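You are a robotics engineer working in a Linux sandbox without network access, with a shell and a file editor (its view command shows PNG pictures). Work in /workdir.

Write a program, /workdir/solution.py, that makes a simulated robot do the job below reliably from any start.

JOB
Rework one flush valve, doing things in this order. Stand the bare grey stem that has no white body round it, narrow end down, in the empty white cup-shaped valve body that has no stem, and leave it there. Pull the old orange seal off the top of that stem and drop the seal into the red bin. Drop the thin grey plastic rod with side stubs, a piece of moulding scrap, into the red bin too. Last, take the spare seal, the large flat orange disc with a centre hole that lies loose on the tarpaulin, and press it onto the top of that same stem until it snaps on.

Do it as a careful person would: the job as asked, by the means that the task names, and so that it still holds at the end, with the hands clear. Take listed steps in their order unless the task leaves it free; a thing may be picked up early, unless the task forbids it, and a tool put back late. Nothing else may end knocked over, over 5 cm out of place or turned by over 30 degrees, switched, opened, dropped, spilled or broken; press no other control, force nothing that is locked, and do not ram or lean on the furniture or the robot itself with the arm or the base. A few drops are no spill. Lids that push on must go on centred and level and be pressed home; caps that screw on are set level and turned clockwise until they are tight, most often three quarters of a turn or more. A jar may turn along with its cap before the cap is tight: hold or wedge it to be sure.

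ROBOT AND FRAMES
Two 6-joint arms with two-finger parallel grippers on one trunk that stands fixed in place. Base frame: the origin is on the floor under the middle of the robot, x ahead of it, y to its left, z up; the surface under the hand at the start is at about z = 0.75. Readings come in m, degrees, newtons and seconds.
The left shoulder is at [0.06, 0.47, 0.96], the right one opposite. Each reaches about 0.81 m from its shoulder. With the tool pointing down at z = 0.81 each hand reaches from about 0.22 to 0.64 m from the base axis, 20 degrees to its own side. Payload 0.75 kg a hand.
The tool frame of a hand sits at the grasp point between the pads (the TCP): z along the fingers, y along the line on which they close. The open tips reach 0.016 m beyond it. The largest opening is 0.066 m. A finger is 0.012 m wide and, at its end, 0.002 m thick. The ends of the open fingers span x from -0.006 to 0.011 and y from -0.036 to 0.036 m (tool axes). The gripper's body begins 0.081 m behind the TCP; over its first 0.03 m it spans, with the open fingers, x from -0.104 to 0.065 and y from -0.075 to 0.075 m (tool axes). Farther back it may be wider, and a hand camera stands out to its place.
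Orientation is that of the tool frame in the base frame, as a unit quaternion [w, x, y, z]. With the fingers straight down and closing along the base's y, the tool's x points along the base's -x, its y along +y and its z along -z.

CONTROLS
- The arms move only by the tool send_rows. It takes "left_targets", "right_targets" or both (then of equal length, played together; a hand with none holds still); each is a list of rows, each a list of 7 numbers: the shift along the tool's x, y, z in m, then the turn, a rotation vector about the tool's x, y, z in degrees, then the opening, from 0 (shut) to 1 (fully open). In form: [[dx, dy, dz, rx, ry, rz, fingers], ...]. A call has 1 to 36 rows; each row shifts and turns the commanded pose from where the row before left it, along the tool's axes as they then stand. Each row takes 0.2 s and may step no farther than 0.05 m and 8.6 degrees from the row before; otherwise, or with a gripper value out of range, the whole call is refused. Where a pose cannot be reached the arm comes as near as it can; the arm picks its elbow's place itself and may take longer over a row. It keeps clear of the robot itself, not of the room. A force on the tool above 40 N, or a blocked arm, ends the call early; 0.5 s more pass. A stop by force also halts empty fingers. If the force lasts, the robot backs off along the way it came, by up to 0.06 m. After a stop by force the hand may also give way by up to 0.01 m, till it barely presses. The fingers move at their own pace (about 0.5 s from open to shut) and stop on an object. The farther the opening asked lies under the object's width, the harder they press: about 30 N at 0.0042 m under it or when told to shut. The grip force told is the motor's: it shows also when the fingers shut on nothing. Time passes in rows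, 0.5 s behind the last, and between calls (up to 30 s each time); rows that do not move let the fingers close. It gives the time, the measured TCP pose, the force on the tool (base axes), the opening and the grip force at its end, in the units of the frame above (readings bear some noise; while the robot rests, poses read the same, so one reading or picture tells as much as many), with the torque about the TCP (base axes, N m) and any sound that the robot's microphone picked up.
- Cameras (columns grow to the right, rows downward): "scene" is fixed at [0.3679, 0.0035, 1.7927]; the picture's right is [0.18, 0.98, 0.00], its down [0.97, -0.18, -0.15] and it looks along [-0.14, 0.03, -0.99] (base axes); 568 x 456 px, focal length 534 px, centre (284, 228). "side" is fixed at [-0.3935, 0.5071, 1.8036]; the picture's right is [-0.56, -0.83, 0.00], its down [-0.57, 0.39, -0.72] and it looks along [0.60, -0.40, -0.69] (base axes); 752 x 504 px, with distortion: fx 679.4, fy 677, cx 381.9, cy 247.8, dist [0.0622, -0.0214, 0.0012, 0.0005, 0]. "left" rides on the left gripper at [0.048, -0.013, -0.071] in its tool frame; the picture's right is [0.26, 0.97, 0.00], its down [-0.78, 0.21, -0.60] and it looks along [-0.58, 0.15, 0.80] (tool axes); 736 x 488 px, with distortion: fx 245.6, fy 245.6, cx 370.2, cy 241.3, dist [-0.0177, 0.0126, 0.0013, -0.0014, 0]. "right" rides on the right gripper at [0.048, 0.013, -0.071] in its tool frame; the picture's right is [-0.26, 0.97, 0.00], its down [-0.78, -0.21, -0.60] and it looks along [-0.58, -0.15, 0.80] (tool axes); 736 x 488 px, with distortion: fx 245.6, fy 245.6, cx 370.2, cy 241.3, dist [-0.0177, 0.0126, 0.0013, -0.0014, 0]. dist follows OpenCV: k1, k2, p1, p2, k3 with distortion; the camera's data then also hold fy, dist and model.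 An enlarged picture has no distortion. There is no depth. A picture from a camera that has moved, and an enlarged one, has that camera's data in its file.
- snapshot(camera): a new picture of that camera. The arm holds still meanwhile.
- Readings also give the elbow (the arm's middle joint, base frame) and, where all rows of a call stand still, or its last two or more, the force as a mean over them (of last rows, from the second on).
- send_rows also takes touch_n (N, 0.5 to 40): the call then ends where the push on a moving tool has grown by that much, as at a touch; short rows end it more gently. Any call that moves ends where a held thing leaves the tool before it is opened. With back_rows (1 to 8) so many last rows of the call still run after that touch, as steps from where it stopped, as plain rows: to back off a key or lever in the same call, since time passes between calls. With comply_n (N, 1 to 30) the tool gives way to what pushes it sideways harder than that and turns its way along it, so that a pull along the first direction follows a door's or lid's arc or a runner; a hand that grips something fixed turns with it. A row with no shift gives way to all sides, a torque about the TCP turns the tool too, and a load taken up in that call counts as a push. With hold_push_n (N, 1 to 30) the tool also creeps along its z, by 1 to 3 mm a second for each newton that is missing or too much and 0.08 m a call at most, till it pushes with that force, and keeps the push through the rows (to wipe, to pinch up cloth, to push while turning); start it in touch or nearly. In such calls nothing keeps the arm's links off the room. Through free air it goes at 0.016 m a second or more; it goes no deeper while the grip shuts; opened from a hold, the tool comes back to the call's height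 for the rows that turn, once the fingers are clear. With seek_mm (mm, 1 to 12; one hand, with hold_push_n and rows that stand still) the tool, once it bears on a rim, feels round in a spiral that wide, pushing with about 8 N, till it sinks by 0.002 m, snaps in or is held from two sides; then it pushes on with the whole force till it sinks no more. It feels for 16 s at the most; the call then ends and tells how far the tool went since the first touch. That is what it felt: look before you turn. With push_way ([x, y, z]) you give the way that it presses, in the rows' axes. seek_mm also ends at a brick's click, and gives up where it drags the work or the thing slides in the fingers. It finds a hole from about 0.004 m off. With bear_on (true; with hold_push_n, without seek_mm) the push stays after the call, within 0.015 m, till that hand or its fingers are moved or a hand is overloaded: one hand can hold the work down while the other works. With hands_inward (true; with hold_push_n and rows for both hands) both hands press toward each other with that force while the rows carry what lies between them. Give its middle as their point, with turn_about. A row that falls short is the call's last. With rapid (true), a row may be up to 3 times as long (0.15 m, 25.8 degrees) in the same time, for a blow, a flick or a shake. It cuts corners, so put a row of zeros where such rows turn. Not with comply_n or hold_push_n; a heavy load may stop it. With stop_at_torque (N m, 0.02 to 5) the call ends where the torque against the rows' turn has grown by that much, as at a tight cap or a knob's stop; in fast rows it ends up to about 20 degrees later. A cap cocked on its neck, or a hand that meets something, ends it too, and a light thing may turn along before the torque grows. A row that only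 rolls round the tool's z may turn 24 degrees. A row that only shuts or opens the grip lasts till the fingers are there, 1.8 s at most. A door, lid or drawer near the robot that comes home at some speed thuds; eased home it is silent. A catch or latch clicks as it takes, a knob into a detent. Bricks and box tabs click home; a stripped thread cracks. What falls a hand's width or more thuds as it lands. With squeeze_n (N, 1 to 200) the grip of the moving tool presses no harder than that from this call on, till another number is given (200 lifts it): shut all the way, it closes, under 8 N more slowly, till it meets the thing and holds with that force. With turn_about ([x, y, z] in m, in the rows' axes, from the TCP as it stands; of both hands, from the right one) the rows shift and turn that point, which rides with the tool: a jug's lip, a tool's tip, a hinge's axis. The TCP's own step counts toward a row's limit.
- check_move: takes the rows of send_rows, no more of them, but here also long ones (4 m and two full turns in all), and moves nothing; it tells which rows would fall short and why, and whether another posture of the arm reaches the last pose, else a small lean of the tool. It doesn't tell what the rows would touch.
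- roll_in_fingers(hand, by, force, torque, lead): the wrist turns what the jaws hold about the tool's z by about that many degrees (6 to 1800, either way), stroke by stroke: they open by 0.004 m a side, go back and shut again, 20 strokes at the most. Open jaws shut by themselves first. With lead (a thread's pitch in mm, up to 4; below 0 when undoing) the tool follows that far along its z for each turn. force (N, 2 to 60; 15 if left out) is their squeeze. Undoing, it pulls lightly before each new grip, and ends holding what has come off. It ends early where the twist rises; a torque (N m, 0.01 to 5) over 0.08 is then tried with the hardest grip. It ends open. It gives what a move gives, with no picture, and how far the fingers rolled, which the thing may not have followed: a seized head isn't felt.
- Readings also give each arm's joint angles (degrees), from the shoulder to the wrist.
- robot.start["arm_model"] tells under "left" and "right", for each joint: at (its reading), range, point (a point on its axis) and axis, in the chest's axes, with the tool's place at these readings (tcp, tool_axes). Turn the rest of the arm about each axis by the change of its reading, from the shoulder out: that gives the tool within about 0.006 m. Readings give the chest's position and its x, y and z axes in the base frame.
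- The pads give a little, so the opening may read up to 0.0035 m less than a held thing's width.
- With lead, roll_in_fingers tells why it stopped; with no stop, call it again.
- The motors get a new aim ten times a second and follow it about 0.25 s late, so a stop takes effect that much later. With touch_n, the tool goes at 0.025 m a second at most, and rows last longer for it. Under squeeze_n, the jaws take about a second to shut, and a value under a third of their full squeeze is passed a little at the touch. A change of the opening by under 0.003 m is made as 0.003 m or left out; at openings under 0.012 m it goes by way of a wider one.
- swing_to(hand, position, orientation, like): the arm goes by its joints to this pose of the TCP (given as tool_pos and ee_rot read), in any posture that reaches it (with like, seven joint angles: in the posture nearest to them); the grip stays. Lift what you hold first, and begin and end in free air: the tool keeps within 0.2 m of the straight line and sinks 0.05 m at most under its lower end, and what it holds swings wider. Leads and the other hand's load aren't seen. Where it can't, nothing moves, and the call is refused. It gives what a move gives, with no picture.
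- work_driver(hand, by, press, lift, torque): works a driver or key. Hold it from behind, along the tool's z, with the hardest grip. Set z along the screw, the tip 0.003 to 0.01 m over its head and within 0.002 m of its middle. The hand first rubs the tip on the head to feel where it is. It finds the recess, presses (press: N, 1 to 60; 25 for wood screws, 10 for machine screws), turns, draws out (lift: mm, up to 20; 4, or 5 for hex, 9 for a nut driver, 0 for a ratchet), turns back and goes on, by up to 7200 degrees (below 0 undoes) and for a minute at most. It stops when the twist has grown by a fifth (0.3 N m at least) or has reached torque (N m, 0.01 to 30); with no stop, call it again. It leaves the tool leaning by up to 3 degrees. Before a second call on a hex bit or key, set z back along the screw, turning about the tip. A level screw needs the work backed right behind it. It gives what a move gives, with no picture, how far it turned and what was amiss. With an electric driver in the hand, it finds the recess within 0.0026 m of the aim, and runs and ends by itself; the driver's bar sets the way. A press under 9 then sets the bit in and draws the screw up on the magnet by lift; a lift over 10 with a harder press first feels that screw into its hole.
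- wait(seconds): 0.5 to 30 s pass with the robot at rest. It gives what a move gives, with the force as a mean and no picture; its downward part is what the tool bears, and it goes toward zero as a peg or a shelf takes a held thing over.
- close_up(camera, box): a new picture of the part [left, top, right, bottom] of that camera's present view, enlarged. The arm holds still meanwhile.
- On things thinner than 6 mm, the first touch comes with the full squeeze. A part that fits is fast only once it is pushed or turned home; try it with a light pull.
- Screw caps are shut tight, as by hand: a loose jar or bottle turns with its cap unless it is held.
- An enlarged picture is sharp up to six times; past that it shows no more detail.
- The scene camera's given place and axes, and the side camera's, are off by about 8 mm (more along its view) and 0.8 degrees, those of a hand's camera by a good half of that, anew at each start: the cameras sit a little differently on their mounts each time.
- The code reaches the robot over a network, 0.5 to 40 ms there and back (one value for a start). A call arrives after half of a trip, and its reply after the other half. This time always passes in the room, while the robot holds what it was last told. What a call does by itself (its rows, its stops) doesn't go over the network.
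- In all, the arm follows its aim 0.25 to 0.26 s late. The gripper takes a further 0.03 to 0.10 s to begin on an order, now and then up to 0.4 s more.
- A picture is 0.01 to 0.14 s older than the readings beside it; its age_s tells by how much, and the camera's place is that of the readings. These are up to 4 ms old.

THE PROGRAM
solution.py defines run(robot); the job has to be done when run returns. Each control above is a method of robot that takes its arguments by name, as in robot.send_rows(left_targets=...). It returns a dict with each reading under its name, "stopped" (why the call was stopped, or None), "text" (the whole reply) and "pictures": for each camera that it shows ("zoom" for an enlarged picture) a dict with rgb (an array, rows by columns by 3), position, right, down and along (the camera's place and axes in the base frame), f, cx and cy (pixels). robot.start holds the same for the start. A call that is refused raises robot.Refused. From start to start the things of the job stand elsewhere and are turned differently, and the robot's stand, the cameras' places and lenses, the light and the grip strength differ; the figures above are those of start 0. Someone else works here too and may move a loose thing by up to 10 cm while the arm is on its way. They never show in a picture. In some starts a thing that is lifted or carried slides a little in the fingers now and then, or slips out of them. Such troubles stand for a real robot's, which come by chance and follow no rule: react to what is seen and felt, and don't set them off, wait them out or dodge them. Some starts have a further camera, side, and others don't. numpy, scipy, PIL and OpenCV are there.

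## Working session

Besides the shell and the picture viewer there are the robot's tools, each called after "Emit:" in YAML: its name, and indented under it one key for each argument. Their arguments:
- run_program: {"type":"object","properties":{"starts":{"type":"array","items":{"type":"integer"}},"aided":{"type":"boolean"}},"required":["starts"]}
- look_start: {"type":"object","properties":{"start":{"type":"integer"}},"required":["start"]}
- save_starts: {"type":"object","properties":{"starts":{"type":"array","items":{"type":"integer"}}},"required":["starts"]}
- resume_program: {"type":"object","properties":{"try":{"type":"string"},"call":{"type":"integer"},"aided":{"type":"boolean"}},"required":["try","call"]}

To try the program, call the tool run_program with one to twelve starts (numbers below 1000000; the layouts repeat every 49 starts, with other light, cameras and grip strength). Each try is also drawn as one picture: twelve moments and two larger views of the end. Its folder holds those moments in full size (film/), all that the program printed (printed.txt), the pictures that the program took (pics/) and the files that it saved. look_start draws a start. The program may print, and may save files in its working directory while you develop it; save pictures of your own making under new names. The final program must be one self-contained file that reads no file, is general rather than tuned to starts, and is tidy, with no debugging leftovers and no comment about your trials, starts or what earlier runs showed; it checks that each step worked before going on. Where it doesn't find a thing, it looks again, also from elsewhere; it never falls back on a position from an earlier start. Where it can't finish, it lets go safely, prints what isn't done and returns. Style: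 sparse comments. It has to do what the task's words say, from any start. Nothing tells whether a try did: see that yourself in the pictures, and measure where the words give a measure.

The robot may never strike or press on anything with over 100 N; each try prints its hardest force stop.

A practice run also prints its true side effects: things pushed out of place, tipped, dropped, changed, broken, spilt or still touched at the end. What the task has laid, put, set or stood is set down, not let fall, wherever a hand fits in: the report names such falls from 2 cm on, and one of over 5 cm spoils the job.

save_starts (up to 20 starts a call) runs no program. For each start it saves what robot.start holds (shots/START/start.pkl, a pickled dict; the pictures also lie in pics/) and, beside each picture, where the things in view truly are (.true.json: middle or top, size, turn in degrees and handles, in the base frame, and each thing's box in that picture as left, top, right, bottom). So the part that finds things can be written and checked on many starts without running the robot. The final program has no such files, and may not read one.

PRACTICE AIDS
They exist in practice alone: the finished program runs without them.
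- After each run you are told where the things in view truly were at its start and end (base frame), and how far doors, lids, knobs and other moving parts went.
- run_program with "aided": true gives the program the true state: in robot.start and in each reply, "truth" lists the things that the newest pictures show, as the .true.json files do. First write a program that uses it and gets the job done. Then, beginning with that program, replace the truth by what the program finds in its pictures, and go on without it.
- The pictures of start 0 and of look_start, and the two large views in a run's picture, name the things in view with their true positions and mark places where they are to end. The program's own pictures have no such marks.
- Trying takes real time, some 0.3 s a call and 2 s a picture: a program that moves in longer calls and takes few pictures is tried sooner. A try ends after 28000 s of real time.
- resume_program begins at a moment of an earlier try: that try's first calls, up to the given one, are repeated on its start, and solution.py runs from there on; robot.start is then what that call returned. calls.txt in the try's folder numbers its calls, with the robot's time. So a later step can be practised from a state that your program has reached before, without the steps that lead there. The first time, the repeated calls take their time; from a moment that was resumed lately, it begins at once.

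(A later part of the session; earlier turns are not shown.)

View /tmp/sheet_1298.png

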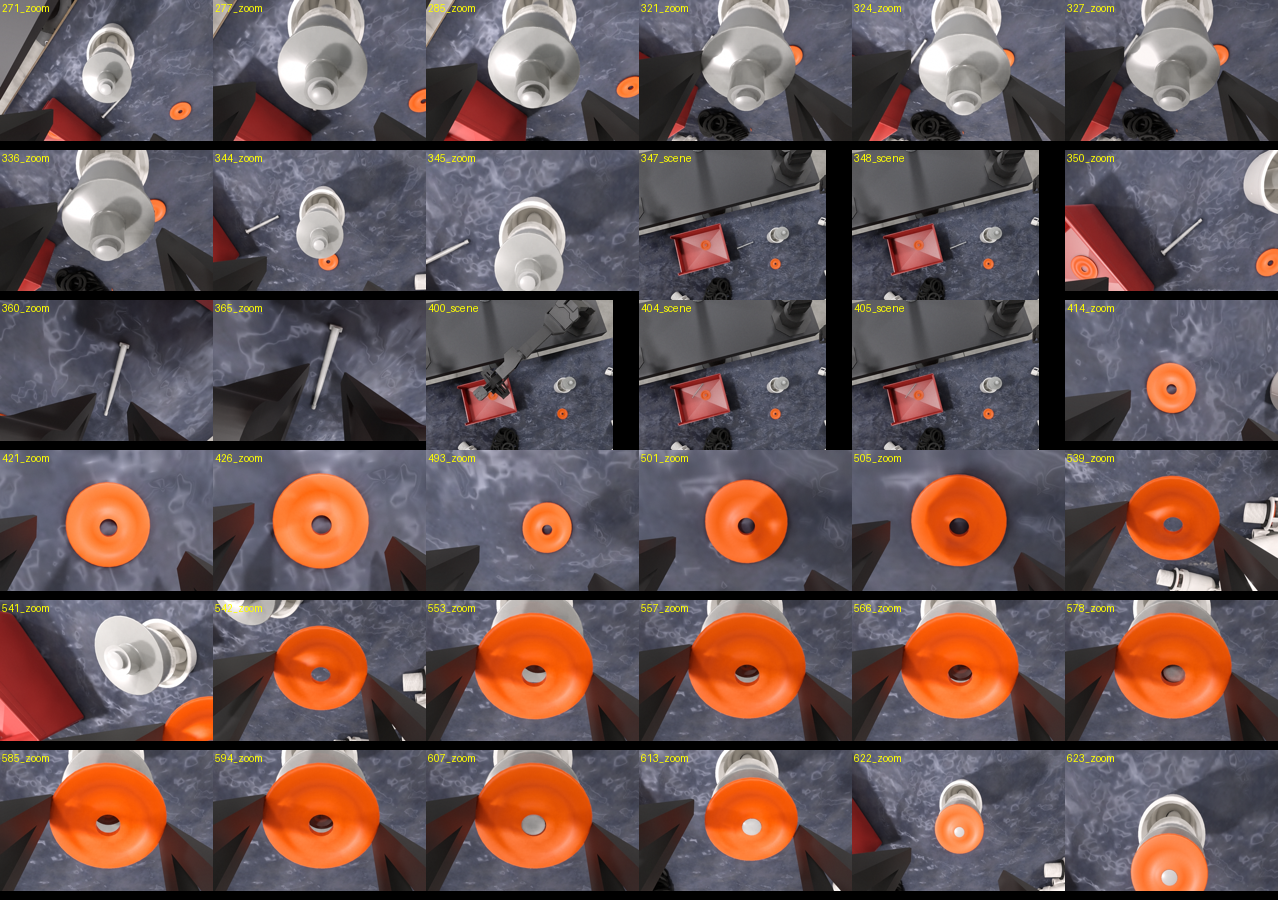

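View /tmp/sheet_1305.png

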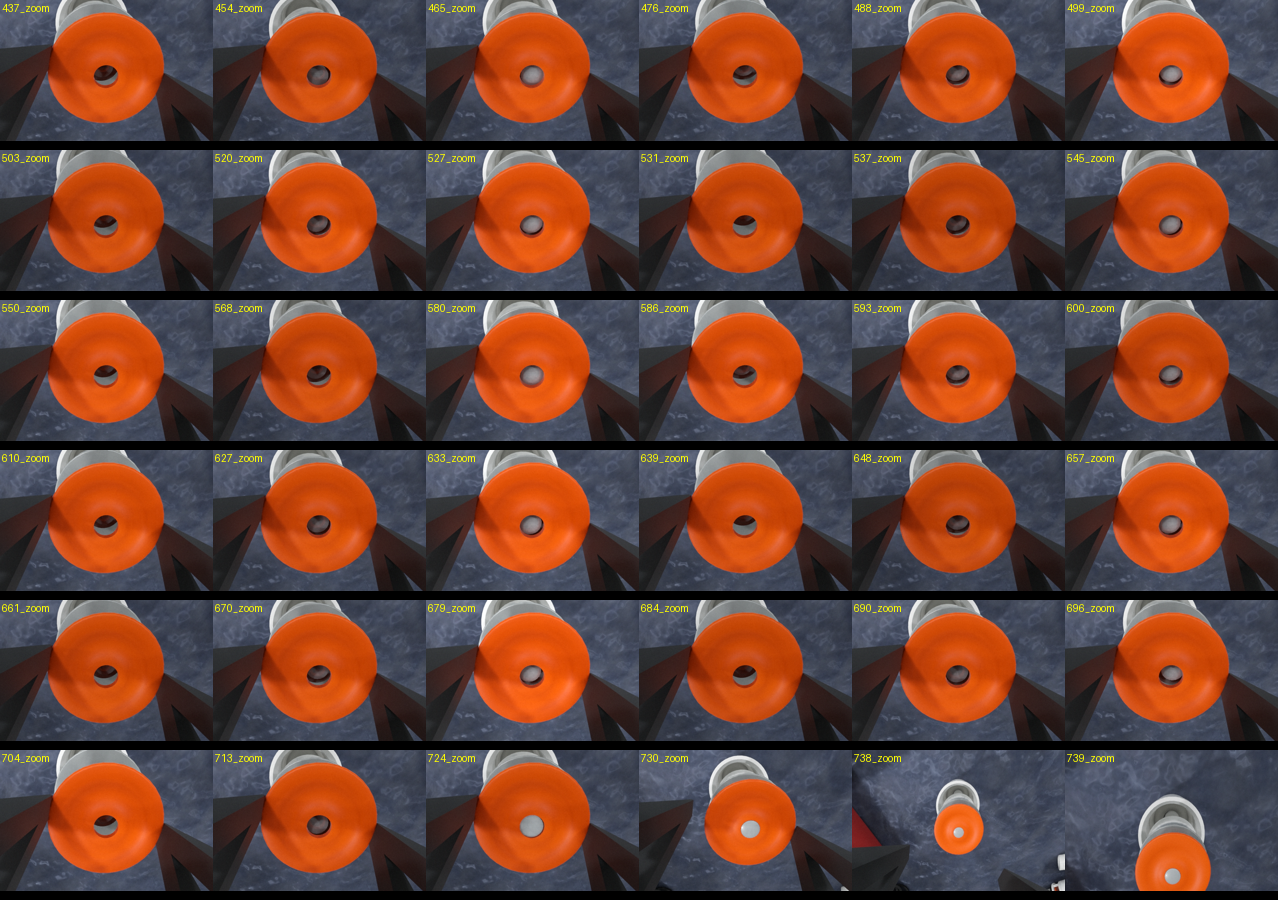

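```bash
cd /workdir && grep -n '^def \|^class \|^    def ' src/e_job.py | tail -40
```

```text
180:    def held_seal(self, span=0.012):
184:    def level_pose(self, centre, axes):
189:    def carrying_axes(self, heading):
192:    def grip_top(self, part, guess, axes, shallow=0.0, **how):
207:    def let_go_top(self):
230:    def stand_stem(self):
239:    def lift_stem(self):
257:    def sight_cup(self, guess, pitch):
274:    def cup_shift(self):
280:    def insert(self, rim):
293:    def settle(self, top, axes, came=np.zeros(3)):
320:    def slide_valve(self, top, spot):
342:    def hold_float(self, top):
364:    def withdraw_right(self):
377:    def pull_seal(self):
410:    def slide_home(self):
418:    def drop_in_bin(self):
441:    def scrap(self, name, take):
453:    def bin_seal(self):
456:    def bin_sprue(self):
461:    def pinch(self, name, centre):
470:    def let_go_flat(self):
476:    def locate_sprue(self, rod, span):
485:    def take_sprue(self, name, guess):
510:    def take_seal(self, name, disc):
535:    def pinch_seal(self, name, centre):
547:    def draw_out(self, name, centre, room, pitch):
568:    def vantage(self, flange):
585:    def approach_peg(self):
599:    def look_through(self, peg, shift, axes, slack):
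604:    def sight_peg(self, peg, axes):
615:    def press_on(self, peg):
638:    def turn_over(self):
661:    def fit_spare(self):
681:    def prepare(self):
688:    def recover(self):
713:    def put_back(self):
723:    def finish(self):
728:    def attempt(self, step, troubled=False):
740:def run(robot):
```

```bash
cd /workdir && sed -n 500,760p src/e_job.py
```

```text
            place = rod.centre + grasp.from_rod
            hand.track(place + height * UP, grasp.axes, 0.012, 0.0015 + 0.003 * UP)
        hand.touch_down(place, grasp.axes)
        if grasp.rake is not None:
            hand.track(hand.place + grasp.rake, grasp.axes, 0.005, 0.005)
            self.leave()
            raise Trouble("the sprue had to be raked into the open first")
        self.pinch(name, rod.centre)
        self.leave()

    def take_seal(self, name, disc):
        """Take a loose seal from the table, or from the stem's top if it has fallen there."""
        hand, centre = self.left, disc.centre
        if centre[2] > TABLE + CUP.height:
            disc = need(self.hover(SEAL, centre, tilt="free"), f"the {name} is not where it was")
            axes = tilt_to(disc.axis) @ tool(hand.heading(centre), self.pitch_for(centre, axis=disc.axis))
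            self.grip_top(SEAL, disc.centre, axes, SHALLOW, axis=disc.axis, tilt="free")
            self.load = name
            self.taken.add(name)
            self.leave()
            return
        shift = (self.valve - disc.stem.centre) * FLAT if disc.stem else np.zeros(3)
        if norm(shift) > 0.035:
            self.valve, shift = self.valve - shift, np.zeros(3)
        room, centre = Room(disc.bin, self.valve - shift, disc.clutter, shift), centre + shift
        above = self.valve + (SEAL_OVER_RIM + 0.1) * UP
        least = next((pitch for pitch in range(-5, 25, 5) if hand.reaches(above, tool(hand.heading(above), pitch))), 25)
        upright = range(least, max(least, 10) + 1, 5)
        self.grasp = room.choose(hand, disc_grasps(hand, centre, upright))
        if self.grasp.clearance < 0.012:
            centre = self.draw_out(name, centre, room, max(least, 0))
            self.grasp = room.choose(hand, disc_grasps(hand, centre, upright))
        self.pinch_seal(name, centre)
        self.leave()

    def pinch_seal(self, name, centre):
        hand, grasp = self.left, self.grasp
        need(grasp.clearance > 0, f"there is no room to take the {name}")
        hand.opening = 1
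        self.enter(0.12)
        for height, span, slack in ((0.06, 0.045, 0.003), (0.03, 0.015, 0.002), (0.016, 0.01, 0.001)):
            centre = need(hand.locate(SPARE, centre, span), f"the {name} is not where it was").centre
            place = centre - SPARE.height * UP + grasp.offset
            hand.track(place + height * UP, grasp.axes, 0.012, slack + 0.003 * UP)
        hand.touch_down(place, grasp.axes)
        self.pinch(name, centre)

    def draw_out(self, name, centre, room, pitch):
        """A leaning hand holds a seal by the fingers' corners only, so it just brings it low into the open."""
        hand = self.left
        self.grasp = grasp = room.choose(hand, disc_grasps(hand, centre, range(-45, 51, 5)))
        if grasp.clearance < 0.012 and norm((centre - self.valve) * FLAT) < 0.13:
            top = self.valve_top()
            self.slide_valve(top, top + out_of_the_way(room, hand, centre))
            raise Trouble(f"the valve had to be slid away from the {name} first")
        shift = into_the_open(room, hand, grasp, centre, pitch)
        self.pinch_seal(name, centre)
        hand.track(grasp.place + 0.008 * UP, grasp.axes, slack=0.003)
        hand.track(grasp.place + 0.008 * UP + shift, grasp.axes, 0.008, 0.004)
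        grasp.entry = room.way_in(hand, grasp.place + shift + 0.03 * UP, grasp.axes, grasp.gap)[1]
        grasp.place = grasp.place + shift
        hand.bear_down(grasp.place, grasp.axes, 4)
        need(hand.holding, f"the {name} has left the fingers")
        self.let_go_flat()
        return centre + shift

    # -- the spare seal

    def vantage(self, flange):
        """A pose from which the flange shows past seal and fingers, with the seal clear of the cup."""
        hand, over = self.left, flange + 0.08 * UP
        place, axes = self.level_pose(over, tool(hand.heading(flange), 0))
        view, fingers = hand.view(hand.picture, place, axes), finger_points(hand.gap)
        clear = np.pad(np.ones(view.size[::-1] - 12, "f4"), 6)
        shapes = [fingers[side * fingers[:, 1] > 0] @ axes.T + place for side in (-1, 1)]
        for shape in (*shapes, over + circle(0.03, 24)):
            cv2.fillConvexPoly(clear, cv2.convexHull(view.project(shape).astype("i4")), 0)

        def cost(shift):
            shown = sample(clear, view.project(flange - shift + circle(0.035, 48))).mean()
            way = norm((place + shift - hand.place) * FLAT)
            return way + max(0, 0.85 - shown) + 5 * max(0, hand.stretch(place + shift, axes) - STRETCH)

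        return place + min(circle(0.08, 36), key=cost), axes

    def approach_peg(self):
        """See that the bare stem still stands where it did, and bring the seal over its peg."""
        hand, flange = self.left, self.valve + self.over_rim
        self.held_seal()
        place, axes = self.vantage(flange)
        hand.move(place, axes)
        found = hand.locate(FLANGE, flange, 0.04, 0.5) or hand.locate(FLANGE, flange, 0.02, 0.4, tilt="known")
        shift = (need(found, "the stem is not where it was").centre - flange) * FLAT
        flange = flange + shift * (0.5 if norm(shift) < 0.015 else 1)
        self.valve = flange - self.over_rim
        self.held_seal()
        hand.track(*self.level_pose(flange + 0.055 * UP, axes), 0.02, 0.004)
        return flange + PEG_OVER_FLANGE * UP

    def look_through(self, peg, shift, axes, slack):
        """The peg as seen through the hole of the seal, which is held this far from resting on it."""
        self.left.track(*self.level_pose(peg + RESTING_OVER_PEG * UP + shift, axes), 0.012, slack + 0.0006 * UP)
        return find_peg(self.held_seal(0.003), peg[2])

    def sight_peg(self, peg, axes):
        """Bring the far edge of the peg's collar into the hole, till two sightings agree."""
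        ray = self.level_pose(peg, axes)[1] @ (self.held.offset - self.left.mount.place)
        past, search = max(0.001, 0.0085 + 0.012 * norm(ray * FLAT) / ray[2]), 0
        for k in range(7):
            found = self.look_through(peg, (past + search) * unit(ray * FLAT) + 0.006 * UP, axes, 0.001)
            if found and norm(found.centre - peg) < 0.002:
                return found.centre
            peg, search = (found.centre, 0) if found else (peg, 0.005 * (-1) ** k)
        raise Trouble("the peg is not seen under the seal")

    def press_on(self, peg):
        """Land the seal till it sinks onto the peg, then press; False if it is upside down."""
        hand = self.left
        axes, drift, refusals = tool(hand.heading(peg), 0), np.zeros(3), 0
        for _ in range(20):
            peg = self.sight_peg(peg, axes)
            found = self.look_through(peg, 0.004 * UP - drift, axes, 0.0006)
            peg = found.centre if found and norm(found.centre - peg) < 0.002 else peg
            free = hand.bear_down(*self.level_pose(peg - drift + RESTING_OVER_PEG * UP, axes), 6, until="snap")
            seal = self.held_seal(0.003)
            if has_sunk(seal):
                hand.push(free + 27 + 3 * refusals, "snap")
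            else:
                peg = peg * FLAT + (seal.centre[2] - RESTING_OVER_PEG) * UP
                drift = np.clip(drift + 0.4 * off_peg(seal, peg[2]), -0.0015, 0.0015)
            hand.ease()
            if "snap" in self.link.heard:
                return True
            refusals += has_sunk(seal) and has_sunk(self.held_seal(0.003))
            if refusals > (0 if self.fell else 3):
                return False
        raise Trouble("the spare seal does not snap on")

    def turn_over(self):
        """Take the seal off the peg with the hand leaning back, stand it on edge and lay it over."""
        hand, top = self.left, self.valve + SEAL_OVER_RIM * UP
        self.let_go_top()
        for swivel in np.radians(range(0, 121, 15)):
            axes = tool(hand.heading(top) + swivel, -35)
            if hand.reaches(top + 0.025 * UP - 0.07 * axes[:, 2], axes):
                break
        self.grip_top(SEAL, top, axes, SHALLOW)
        self.load = "spare"
        self.leave()
        room = Room(self.seen["bin"], top, self.seen["spare"].clutter)
        self.grasp = grasp = room.choose(hand, disc_grasps(hand, top + 0.15 * bearing(0.5), [48]))
        need(grasp.clearance > 0, "there is no room to turn the spare seal over")
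        self.enter(0.06)
        hand.bear_down(grasp.place + 0.02 * UP, grasp.axes, 5)
        arc = [SEAL_RADIUS * (np.cos(a) * bearing(grasp.heading) + np.sin(a) * UP)
               for a in np.radians(np.minimum(range(83, 171, 5), 155))]
        self.load, edge = None, hand.place - arc[0] - 0.001 * UP
        for centre in arc:
            hand.nudge((edge + centre - hand.place) * (FLAT if hand.force[2] > 18 else 1), grasp.axes)
        self.let_go_flat()

    def fit_spare(self):
        if not self.snapped:
            if self.load:
                self.fell = self.fell or not self.look_at_held()
                self.put_back()
            self.take_seal("spare", *self.survey("spare"))
            peg = self.approach_peg()
            self.link.heard = ""
            try:
                if not self.press_on(peg):
                    self.turn_over()
                    raise Trouble("the spare seal was upside down")
            finally:
                if "snap" in self.link.heard:
                    self.snapped, self.load = True, None
            self.let_go_top()
        self.slide_home()

    # -- beginning, troubles and the end

    def prepare(self):
        for hand in (self.right, self.left):
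            hand.calibrate()
            self.park(hand)
            if hand.mount.fit < 0.8:
                hand.calibrate()

    def recover(self):
        """Get both hands clear. What the left one carries stays in it, but a stem goes back into its cup."""
        hand = self.left
        if not hand.holding or (self.load != "sprue" and hand.gap < 0.045):
            self.fell, self.load = self.fell or self.load == "spare", None
        hand.ease()
        self.point_down(hand)
        if hand.holding and not self.load and hand.place[2] > TABLE + CUP.height:
            self.let_go_top()
        if self.load == "stem":
            hand.track(hand.place * FLAT + CARRY_HEIGHT * UP, hand.axes, 0.015, 0.02)
        elif hand.place[2] < TABLE + SEAL.height:
            if not self.load and hand.holding:
                hand.fingers(1)
            if hand.place[2] < TABLE + FLANGE.height - 0.02 and norm((hand.place - self.grasp.place) * FLAT) < 0.17:
                self.leave()
            else:
                hand.track(hand.place + 0.05 * UP, hand.axes, 0.01, 0.01)
        self.rise(hand)
        if not self.load:
            hand.fingers(1)
        self.withdraw_right()
        if self.load == "stem" and self.valve is not None:
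            self.stand_stem()

    def put_back(self):
        """Set the load down where it last lay on the table, or else where it was taken."""
        self.grasp = self.pickups.get(self.load, self.grasp)
        self.enter(0.03)
        self.left.bear_down(self.grasp.place, self.grasp.axes, 4)
        if self.grasp.place[2] > TABLE + CUP.height:
            self.let_go_top()
        else:
            self.let_go_flat()

    def finish(self):
        if self.load:
            self.put_back()
        self.park(self.left)

    def attempt(self, step, troubled=False):
        for self.troubles in range(TRIES):
            try:
                if troubled or self.troubles:
                    self.recover()
                step()
                return True
            except (Trouble, ValueError, cv2.error) as trouble:
                print(f"Trouble: {trouble}.")
        return False


def run(robot):
    job = Job(robot)
    steps = [("getting ready", job.prepare),
             ("standing the stem in its body", job.stand_stem),
             ("pulling the old seal off", job.pull_seal),
             ("dropping the old seal into the bin", job.bin_seal),
             ("sliding the valve back to its place", job.slide_home),
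             ("dropping the sprue into the bin", job.bin_sprue),
             ("pressing the spare seal on", job.fit_spare)]
    while steps and job.attempt(steps[0][1]):
        steps.pop(0)
    left_over = [name for name, _ in steps]
    if not job.attempt(job.finish, troubled=bool(steps)):
        left_over.append("taking the hands away")
    print("Not done: " + "; ".join(left_over) + "." if left_over else "Done.")
```

```bash
cd /workdir && grep -n 'def peg_in_hole\|def through\|def .*hole\|def .*peg' src/*.py; cat mk.sh; sed -n 1,80p src/z_debug.py
```

```text
src/b_vision.py:234:def find_peg(seal, z):
src/b_vision.py:241:def off_peg(seal, z):
src/e_job.py:585:    def approach_peg(self):
src/e_job.py:599:    def look_through(self, peg, shift, axes, slack):
src/e_job.py:604:    def sight_peg(self, peg, axes):
src/e_job.py:615:    def press_on(self, peg):
src/z_debug.py:43:def find_peg(seal, z):
src/z_debug.py:48:def off_peg(seal, z):
#!/bin/bash
# ./mk.sh [final|truth|trace] [extra.py]
cd /workdir
cat src/[a-y]_*.py > solution.py
if [ "$1" != final ]; then
  [ "$1" = truth ] && echo "DEBUG_TRUTH = True" >> solution.py || echo "DEBUG_TRUTH = False" >> solution.py
  [ -n "$2" ] && cat $2 >> solution.py
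  cat src/z_debug.py >> solution.py
fi
python3 -m py_compile solution.py

# ---- development tracing
np.set_printoptions(precision=4, suppress=True, linewidth=220)
TR = {}
def _t(h): return f"{h.link.readings['time']:6.1f} {h.side[0].upper()}"
def _mm(v): return np.round(np.asarray(v) * 1e3, 1)
_call = Link.call
def call(s, control, **k):
    o = _call(s, control, **k)
    for t in o.get("truth") or []: TR[t["name"]] = t
    for l in o["text"].split("\n"):
        if l.startswith("heard") or (o.get("stopped") and not l.startswith(("left", "right", "chest", "time"))): print(f"{s.readings['time']:6.1f}   TEXT call {s.robot.n}", l[:300])
    return o
Link.call = call
def wrap(cls, name, after):
    f = getattr(cls, name)
    def g(s, *a, **k):
        r = f(s, *a, **k); after(s, r, *a, **k); return r
    setattr(cls, name, g)
def truth(robot):
    o = robot.snapshot(camera=CAMS[-1])
    for t in o.get("truth") or []: TR[t["name"]] = t
    if o.get("truth"): print("         truth", *[f"{k}{TR[n]['centre']}/{TR[n]['tilt']}" for k, n in (("stem", "pull-out valve stem"), ("cup", "take-apart flush valve"), ("old", "orange seal"), ("spare", "spare seal"), ("rod", "plastic sprue")) if n in TR])
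def pname(p): return [k for k in ("SEAL", "SEAL_FROM_BELOW", "SPARE", "FLANGE", "CUP") if globals()[k] is p][0]
wrap(Hand, "locate", lambda s, r, part, guess, *a, **k: print(_t(s), "locate", pname(part), *((r.centre, "d", _mm(r.centre - guess), "n", np.degrees(r.axis[:2]).round(1), f"fit {r.fit:.2f}") if r else ("NONE", guess))))
wrap(Hand, "track", lambda s, r, place, *a, **k: print(_t(s), "track", place, "err", _mm(s.place - place), "off", _mm(s.aim - s.place), "F", s.force))
wrap(Hand, "fingers", lambda s, r, g, *a: print(_t(s), "fingers", g if not a else "light", s.gap, s.place, "F", s.force, "G", s.link.readings[s.side + "_grasp_force"]))
LOUD = [0]
wrap(Hand, "nudge", lambda s, r, d, *a: LOUD[0] and print(_t(s), "   nudge", _mm(d), "at", _mm(s.place), "F", s.force))
def loud(cls, name):
    f = getattr(cls, name)
    def g(*a, **k):
        LOUD[0] += 1
        try: return f(*a, **k)
        finally: LOUD[0] -= 1
    setattr(cls, name, g)
loud(Hand, "push")
_hs = has_sunk
def has_sunk(seal):
    r = _hs(seal); r and print("          sunk")
    return r
_fp = find_peg
def find_peg(seal, z):
    r = _fp(seal, z)
    print("          peg", None if r is None else _mm(r.centre - seal.centre))
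    return r
_op = off_peg
def off_peg(seal, z):
    r = _op(seal, z); print("          miss", _mm(r))
    return r
wrap(Hand, "bear_down", lambda s, r, c, *a, **k: print(_t(s), "bear", "at", _mm(s.place - c), "free", r, "F", s.force, "off", _mm(s.aim - s.place)))
wrap(Hand, "ease", lambda s, r, *a: print(_t(s), "ease", s.place, "F", s.force))
wrap(Hand, "calibrate", lambda s, r: print(_t(s), "mount", s.mount.place, round(s.mount.fit, 2)))
wrap(Hand, "swing", lambda s, r, *a: print(_t(s), "swing", s.place, s.link.readings[s.side + "_joint angles"]))
wrap(Job, "glance", lambda s, r, *a, **k: print(_t(s.left), "glance", *[f"{n}{t and t.centre}" for n, t in zip(a, r)]))
wrap(Job, "vantage", lambda s, r, f, *a: print(_t(s.left), "vantage", _mm(r[0] + r[1] @ s.held.offset - f)))
wrap(Job, "let_go_top", lambda s, r, *a: print(_t(s.left), "let go"))
wrap(Job, "recover", lambda s, r: print(_t(s.left), "recovered at call", s.link.robot.n, "load", s.load))
wrap(Job, "locate_sprue", lambda s, r, rod, *a: print(_t(s.left), "sprue", r.centre, "d", _mm(r.centre - rod.centre), f"len {r.length:.4f} ang {degrees_between(r.axis, rod.axis):.1f}"))
wrap(Room, "choose", lambda s, r, h, *a: print(_t(h), "grasp", f"clear {r.clearance:.3f} cost {r.cost:.2f} gap {r.gap:.3f} z", r.axes[:, 2], "y", r.axes[:, 1], "entry", _mm(r.entry - r.place)))
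if DEBUG_TRUTH:
    for _n in ("insert", "slide_valve", "hold_float", "withdraw_right", "seated", "leave", "recover", "turn_over"):
        wrap(Job, _n, lambda s, r, *a, **k: truth(s.link.robot))
import pickle, base64, zlib
CAMS = []
class Counted:
    def __init__(s, robot, n=0): s._r, s.n, s.start, s.Refused = robot, n, robot.start, robot.Refused
    def __getattr__(s, k):
        f = getattr(s._r, k)
        def g(**a):
            s.n += 1
            return f(**a)
        return g
def _state(job):
    def hand(h):
        d = {k: v for k, v in vars(h).items() if k != "link"}
        d["picture"] = dict(d["picture"], rgb=np.zeros(d["picture"]["rgb"].shape, "u1"))
        return d
    d = {k: hand(v) if isinstance(v, Hand) else v for k, v in vars(job).items() if k != "link"}
    if d["held"]: d["held"] = SimpleNamespace(**dict(vars(d["held"]), part=pname(d["held"].part)))
```

```bash
cd /workdir && cmp solution.py runs/083_start1306/solution.py && echo "same as tested"; n=$(wc -l < solution.py); diff <(head -$n runs/082_start1294/solution.py) solution.py && echo "082 = same code + tracing"; grep -n 'Trouble:\|Done\|Not done' runs/082_start*/printed.txt | cut -c1-150; grep -n '^import\|^from' solution.py; grep -n '#' solution.py | cut -c1-130
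```

```text
same as tested
082 = same code + tracing
runs/082_start1283/printed.txt:1:Trouble: the sprue had to be raked into the open first.
runs/082_start1283/printed.txt:2:Done.
runs/082_start1283/printed.txt:3:Done.
runs/082_start1284/printed.txt:1:Done.
runs/082_start1284/printed.txt:2:Done.
runs/082_start1285/printed.txt:1:Done.
runs/082_start1285/printed.txt:2:Done.
runs/082_start1286/printed.txt:1:Done.
runs/082_start1286/printed.txt:2:Done.
runs/082_start1287/printed.txt:1:Done.
runs/082_start1287/printed.txt:2:Done.
runs/082_start1288/printed.txt:1:Done.
runs/082_start1288/printed.txt:2:Done.
runs/082_start1289/printed.txt:1:Done.
runs/082_start1289/printed.txt:2:Done.
runs/082_start1290/printed.txt:1:Done.
runs/082_start1290/printed.txt:2:Done.
runs/082_start1291/printed.txt:1:Done.
runs/082_start1291/printed.txt:2:Done.
runs/082_start1292/printed.txt:1:Done.
runs/082_start1292/printed.txt:2:Done.
runs/082_start1293/printed.txt:1:Done.
runs/082_start1293/printed.txt:2:Done.
runs/082_start1294/printed.txt:1:Trouble: the left arm was stopped: stopped in row 3 (left hand): the held thing left the tool; the commanded pose is 
runs/082_start1294/printed.txt:2:Trouble: the spare seal was upside down.
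runs/082_start1294/printed.txt:3:Trouble: the left arm was stopped: stopped in row 1 (left hand): the held thing left the tool; the commanded pose is 
runs/082_start1294/printed.txt:4:Trouble: the left arm was stopped: stopped in row 3 (left hand): the held thing left the tool; the commanded pose is 
runs/082_start1294/printed.txt:5:Done.
runs/082_start1294/printed.txt:6:Done.
2:from collections import namedtuple
3:from copy import copy
4:from itertools import product
5:from types import SimpleNamespace
7:import cv2
8:import numpy as np
9:from scipy.ndimage import map_coordinates
10:from scipy.optimize import least_squares
11:from scipy.spatial import cKDTree
12:from scipy.spatial.transform import Rotation
20:# Round parts: outline as (radius, height) about a centre, that centre's height, and colour.
78:# ---------------------------------------------------------------- seeing
464:# ---------------------------------------------------------------- moving
719:# ---------------------------------------------------------------- keeping clear
899:# ---------------------------------------------------------------- the job
932:    # -- getting about
979:    # -- finding things
995:        # Stem and bin are taken from the same view, so that they share its errors with the thing.
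1062:    # -- holding by a rim
1124:    # -- the stem
1214:    # -- the old seal
1232:        # It is eased up only while moving: an aim wound up at rest would jerk it out of the cup's hole.
1312:    # -- the bin
1355:    # -- flat things
1462:    # -- the spare seal
1575:    # -- beginning, troubles and the end
```

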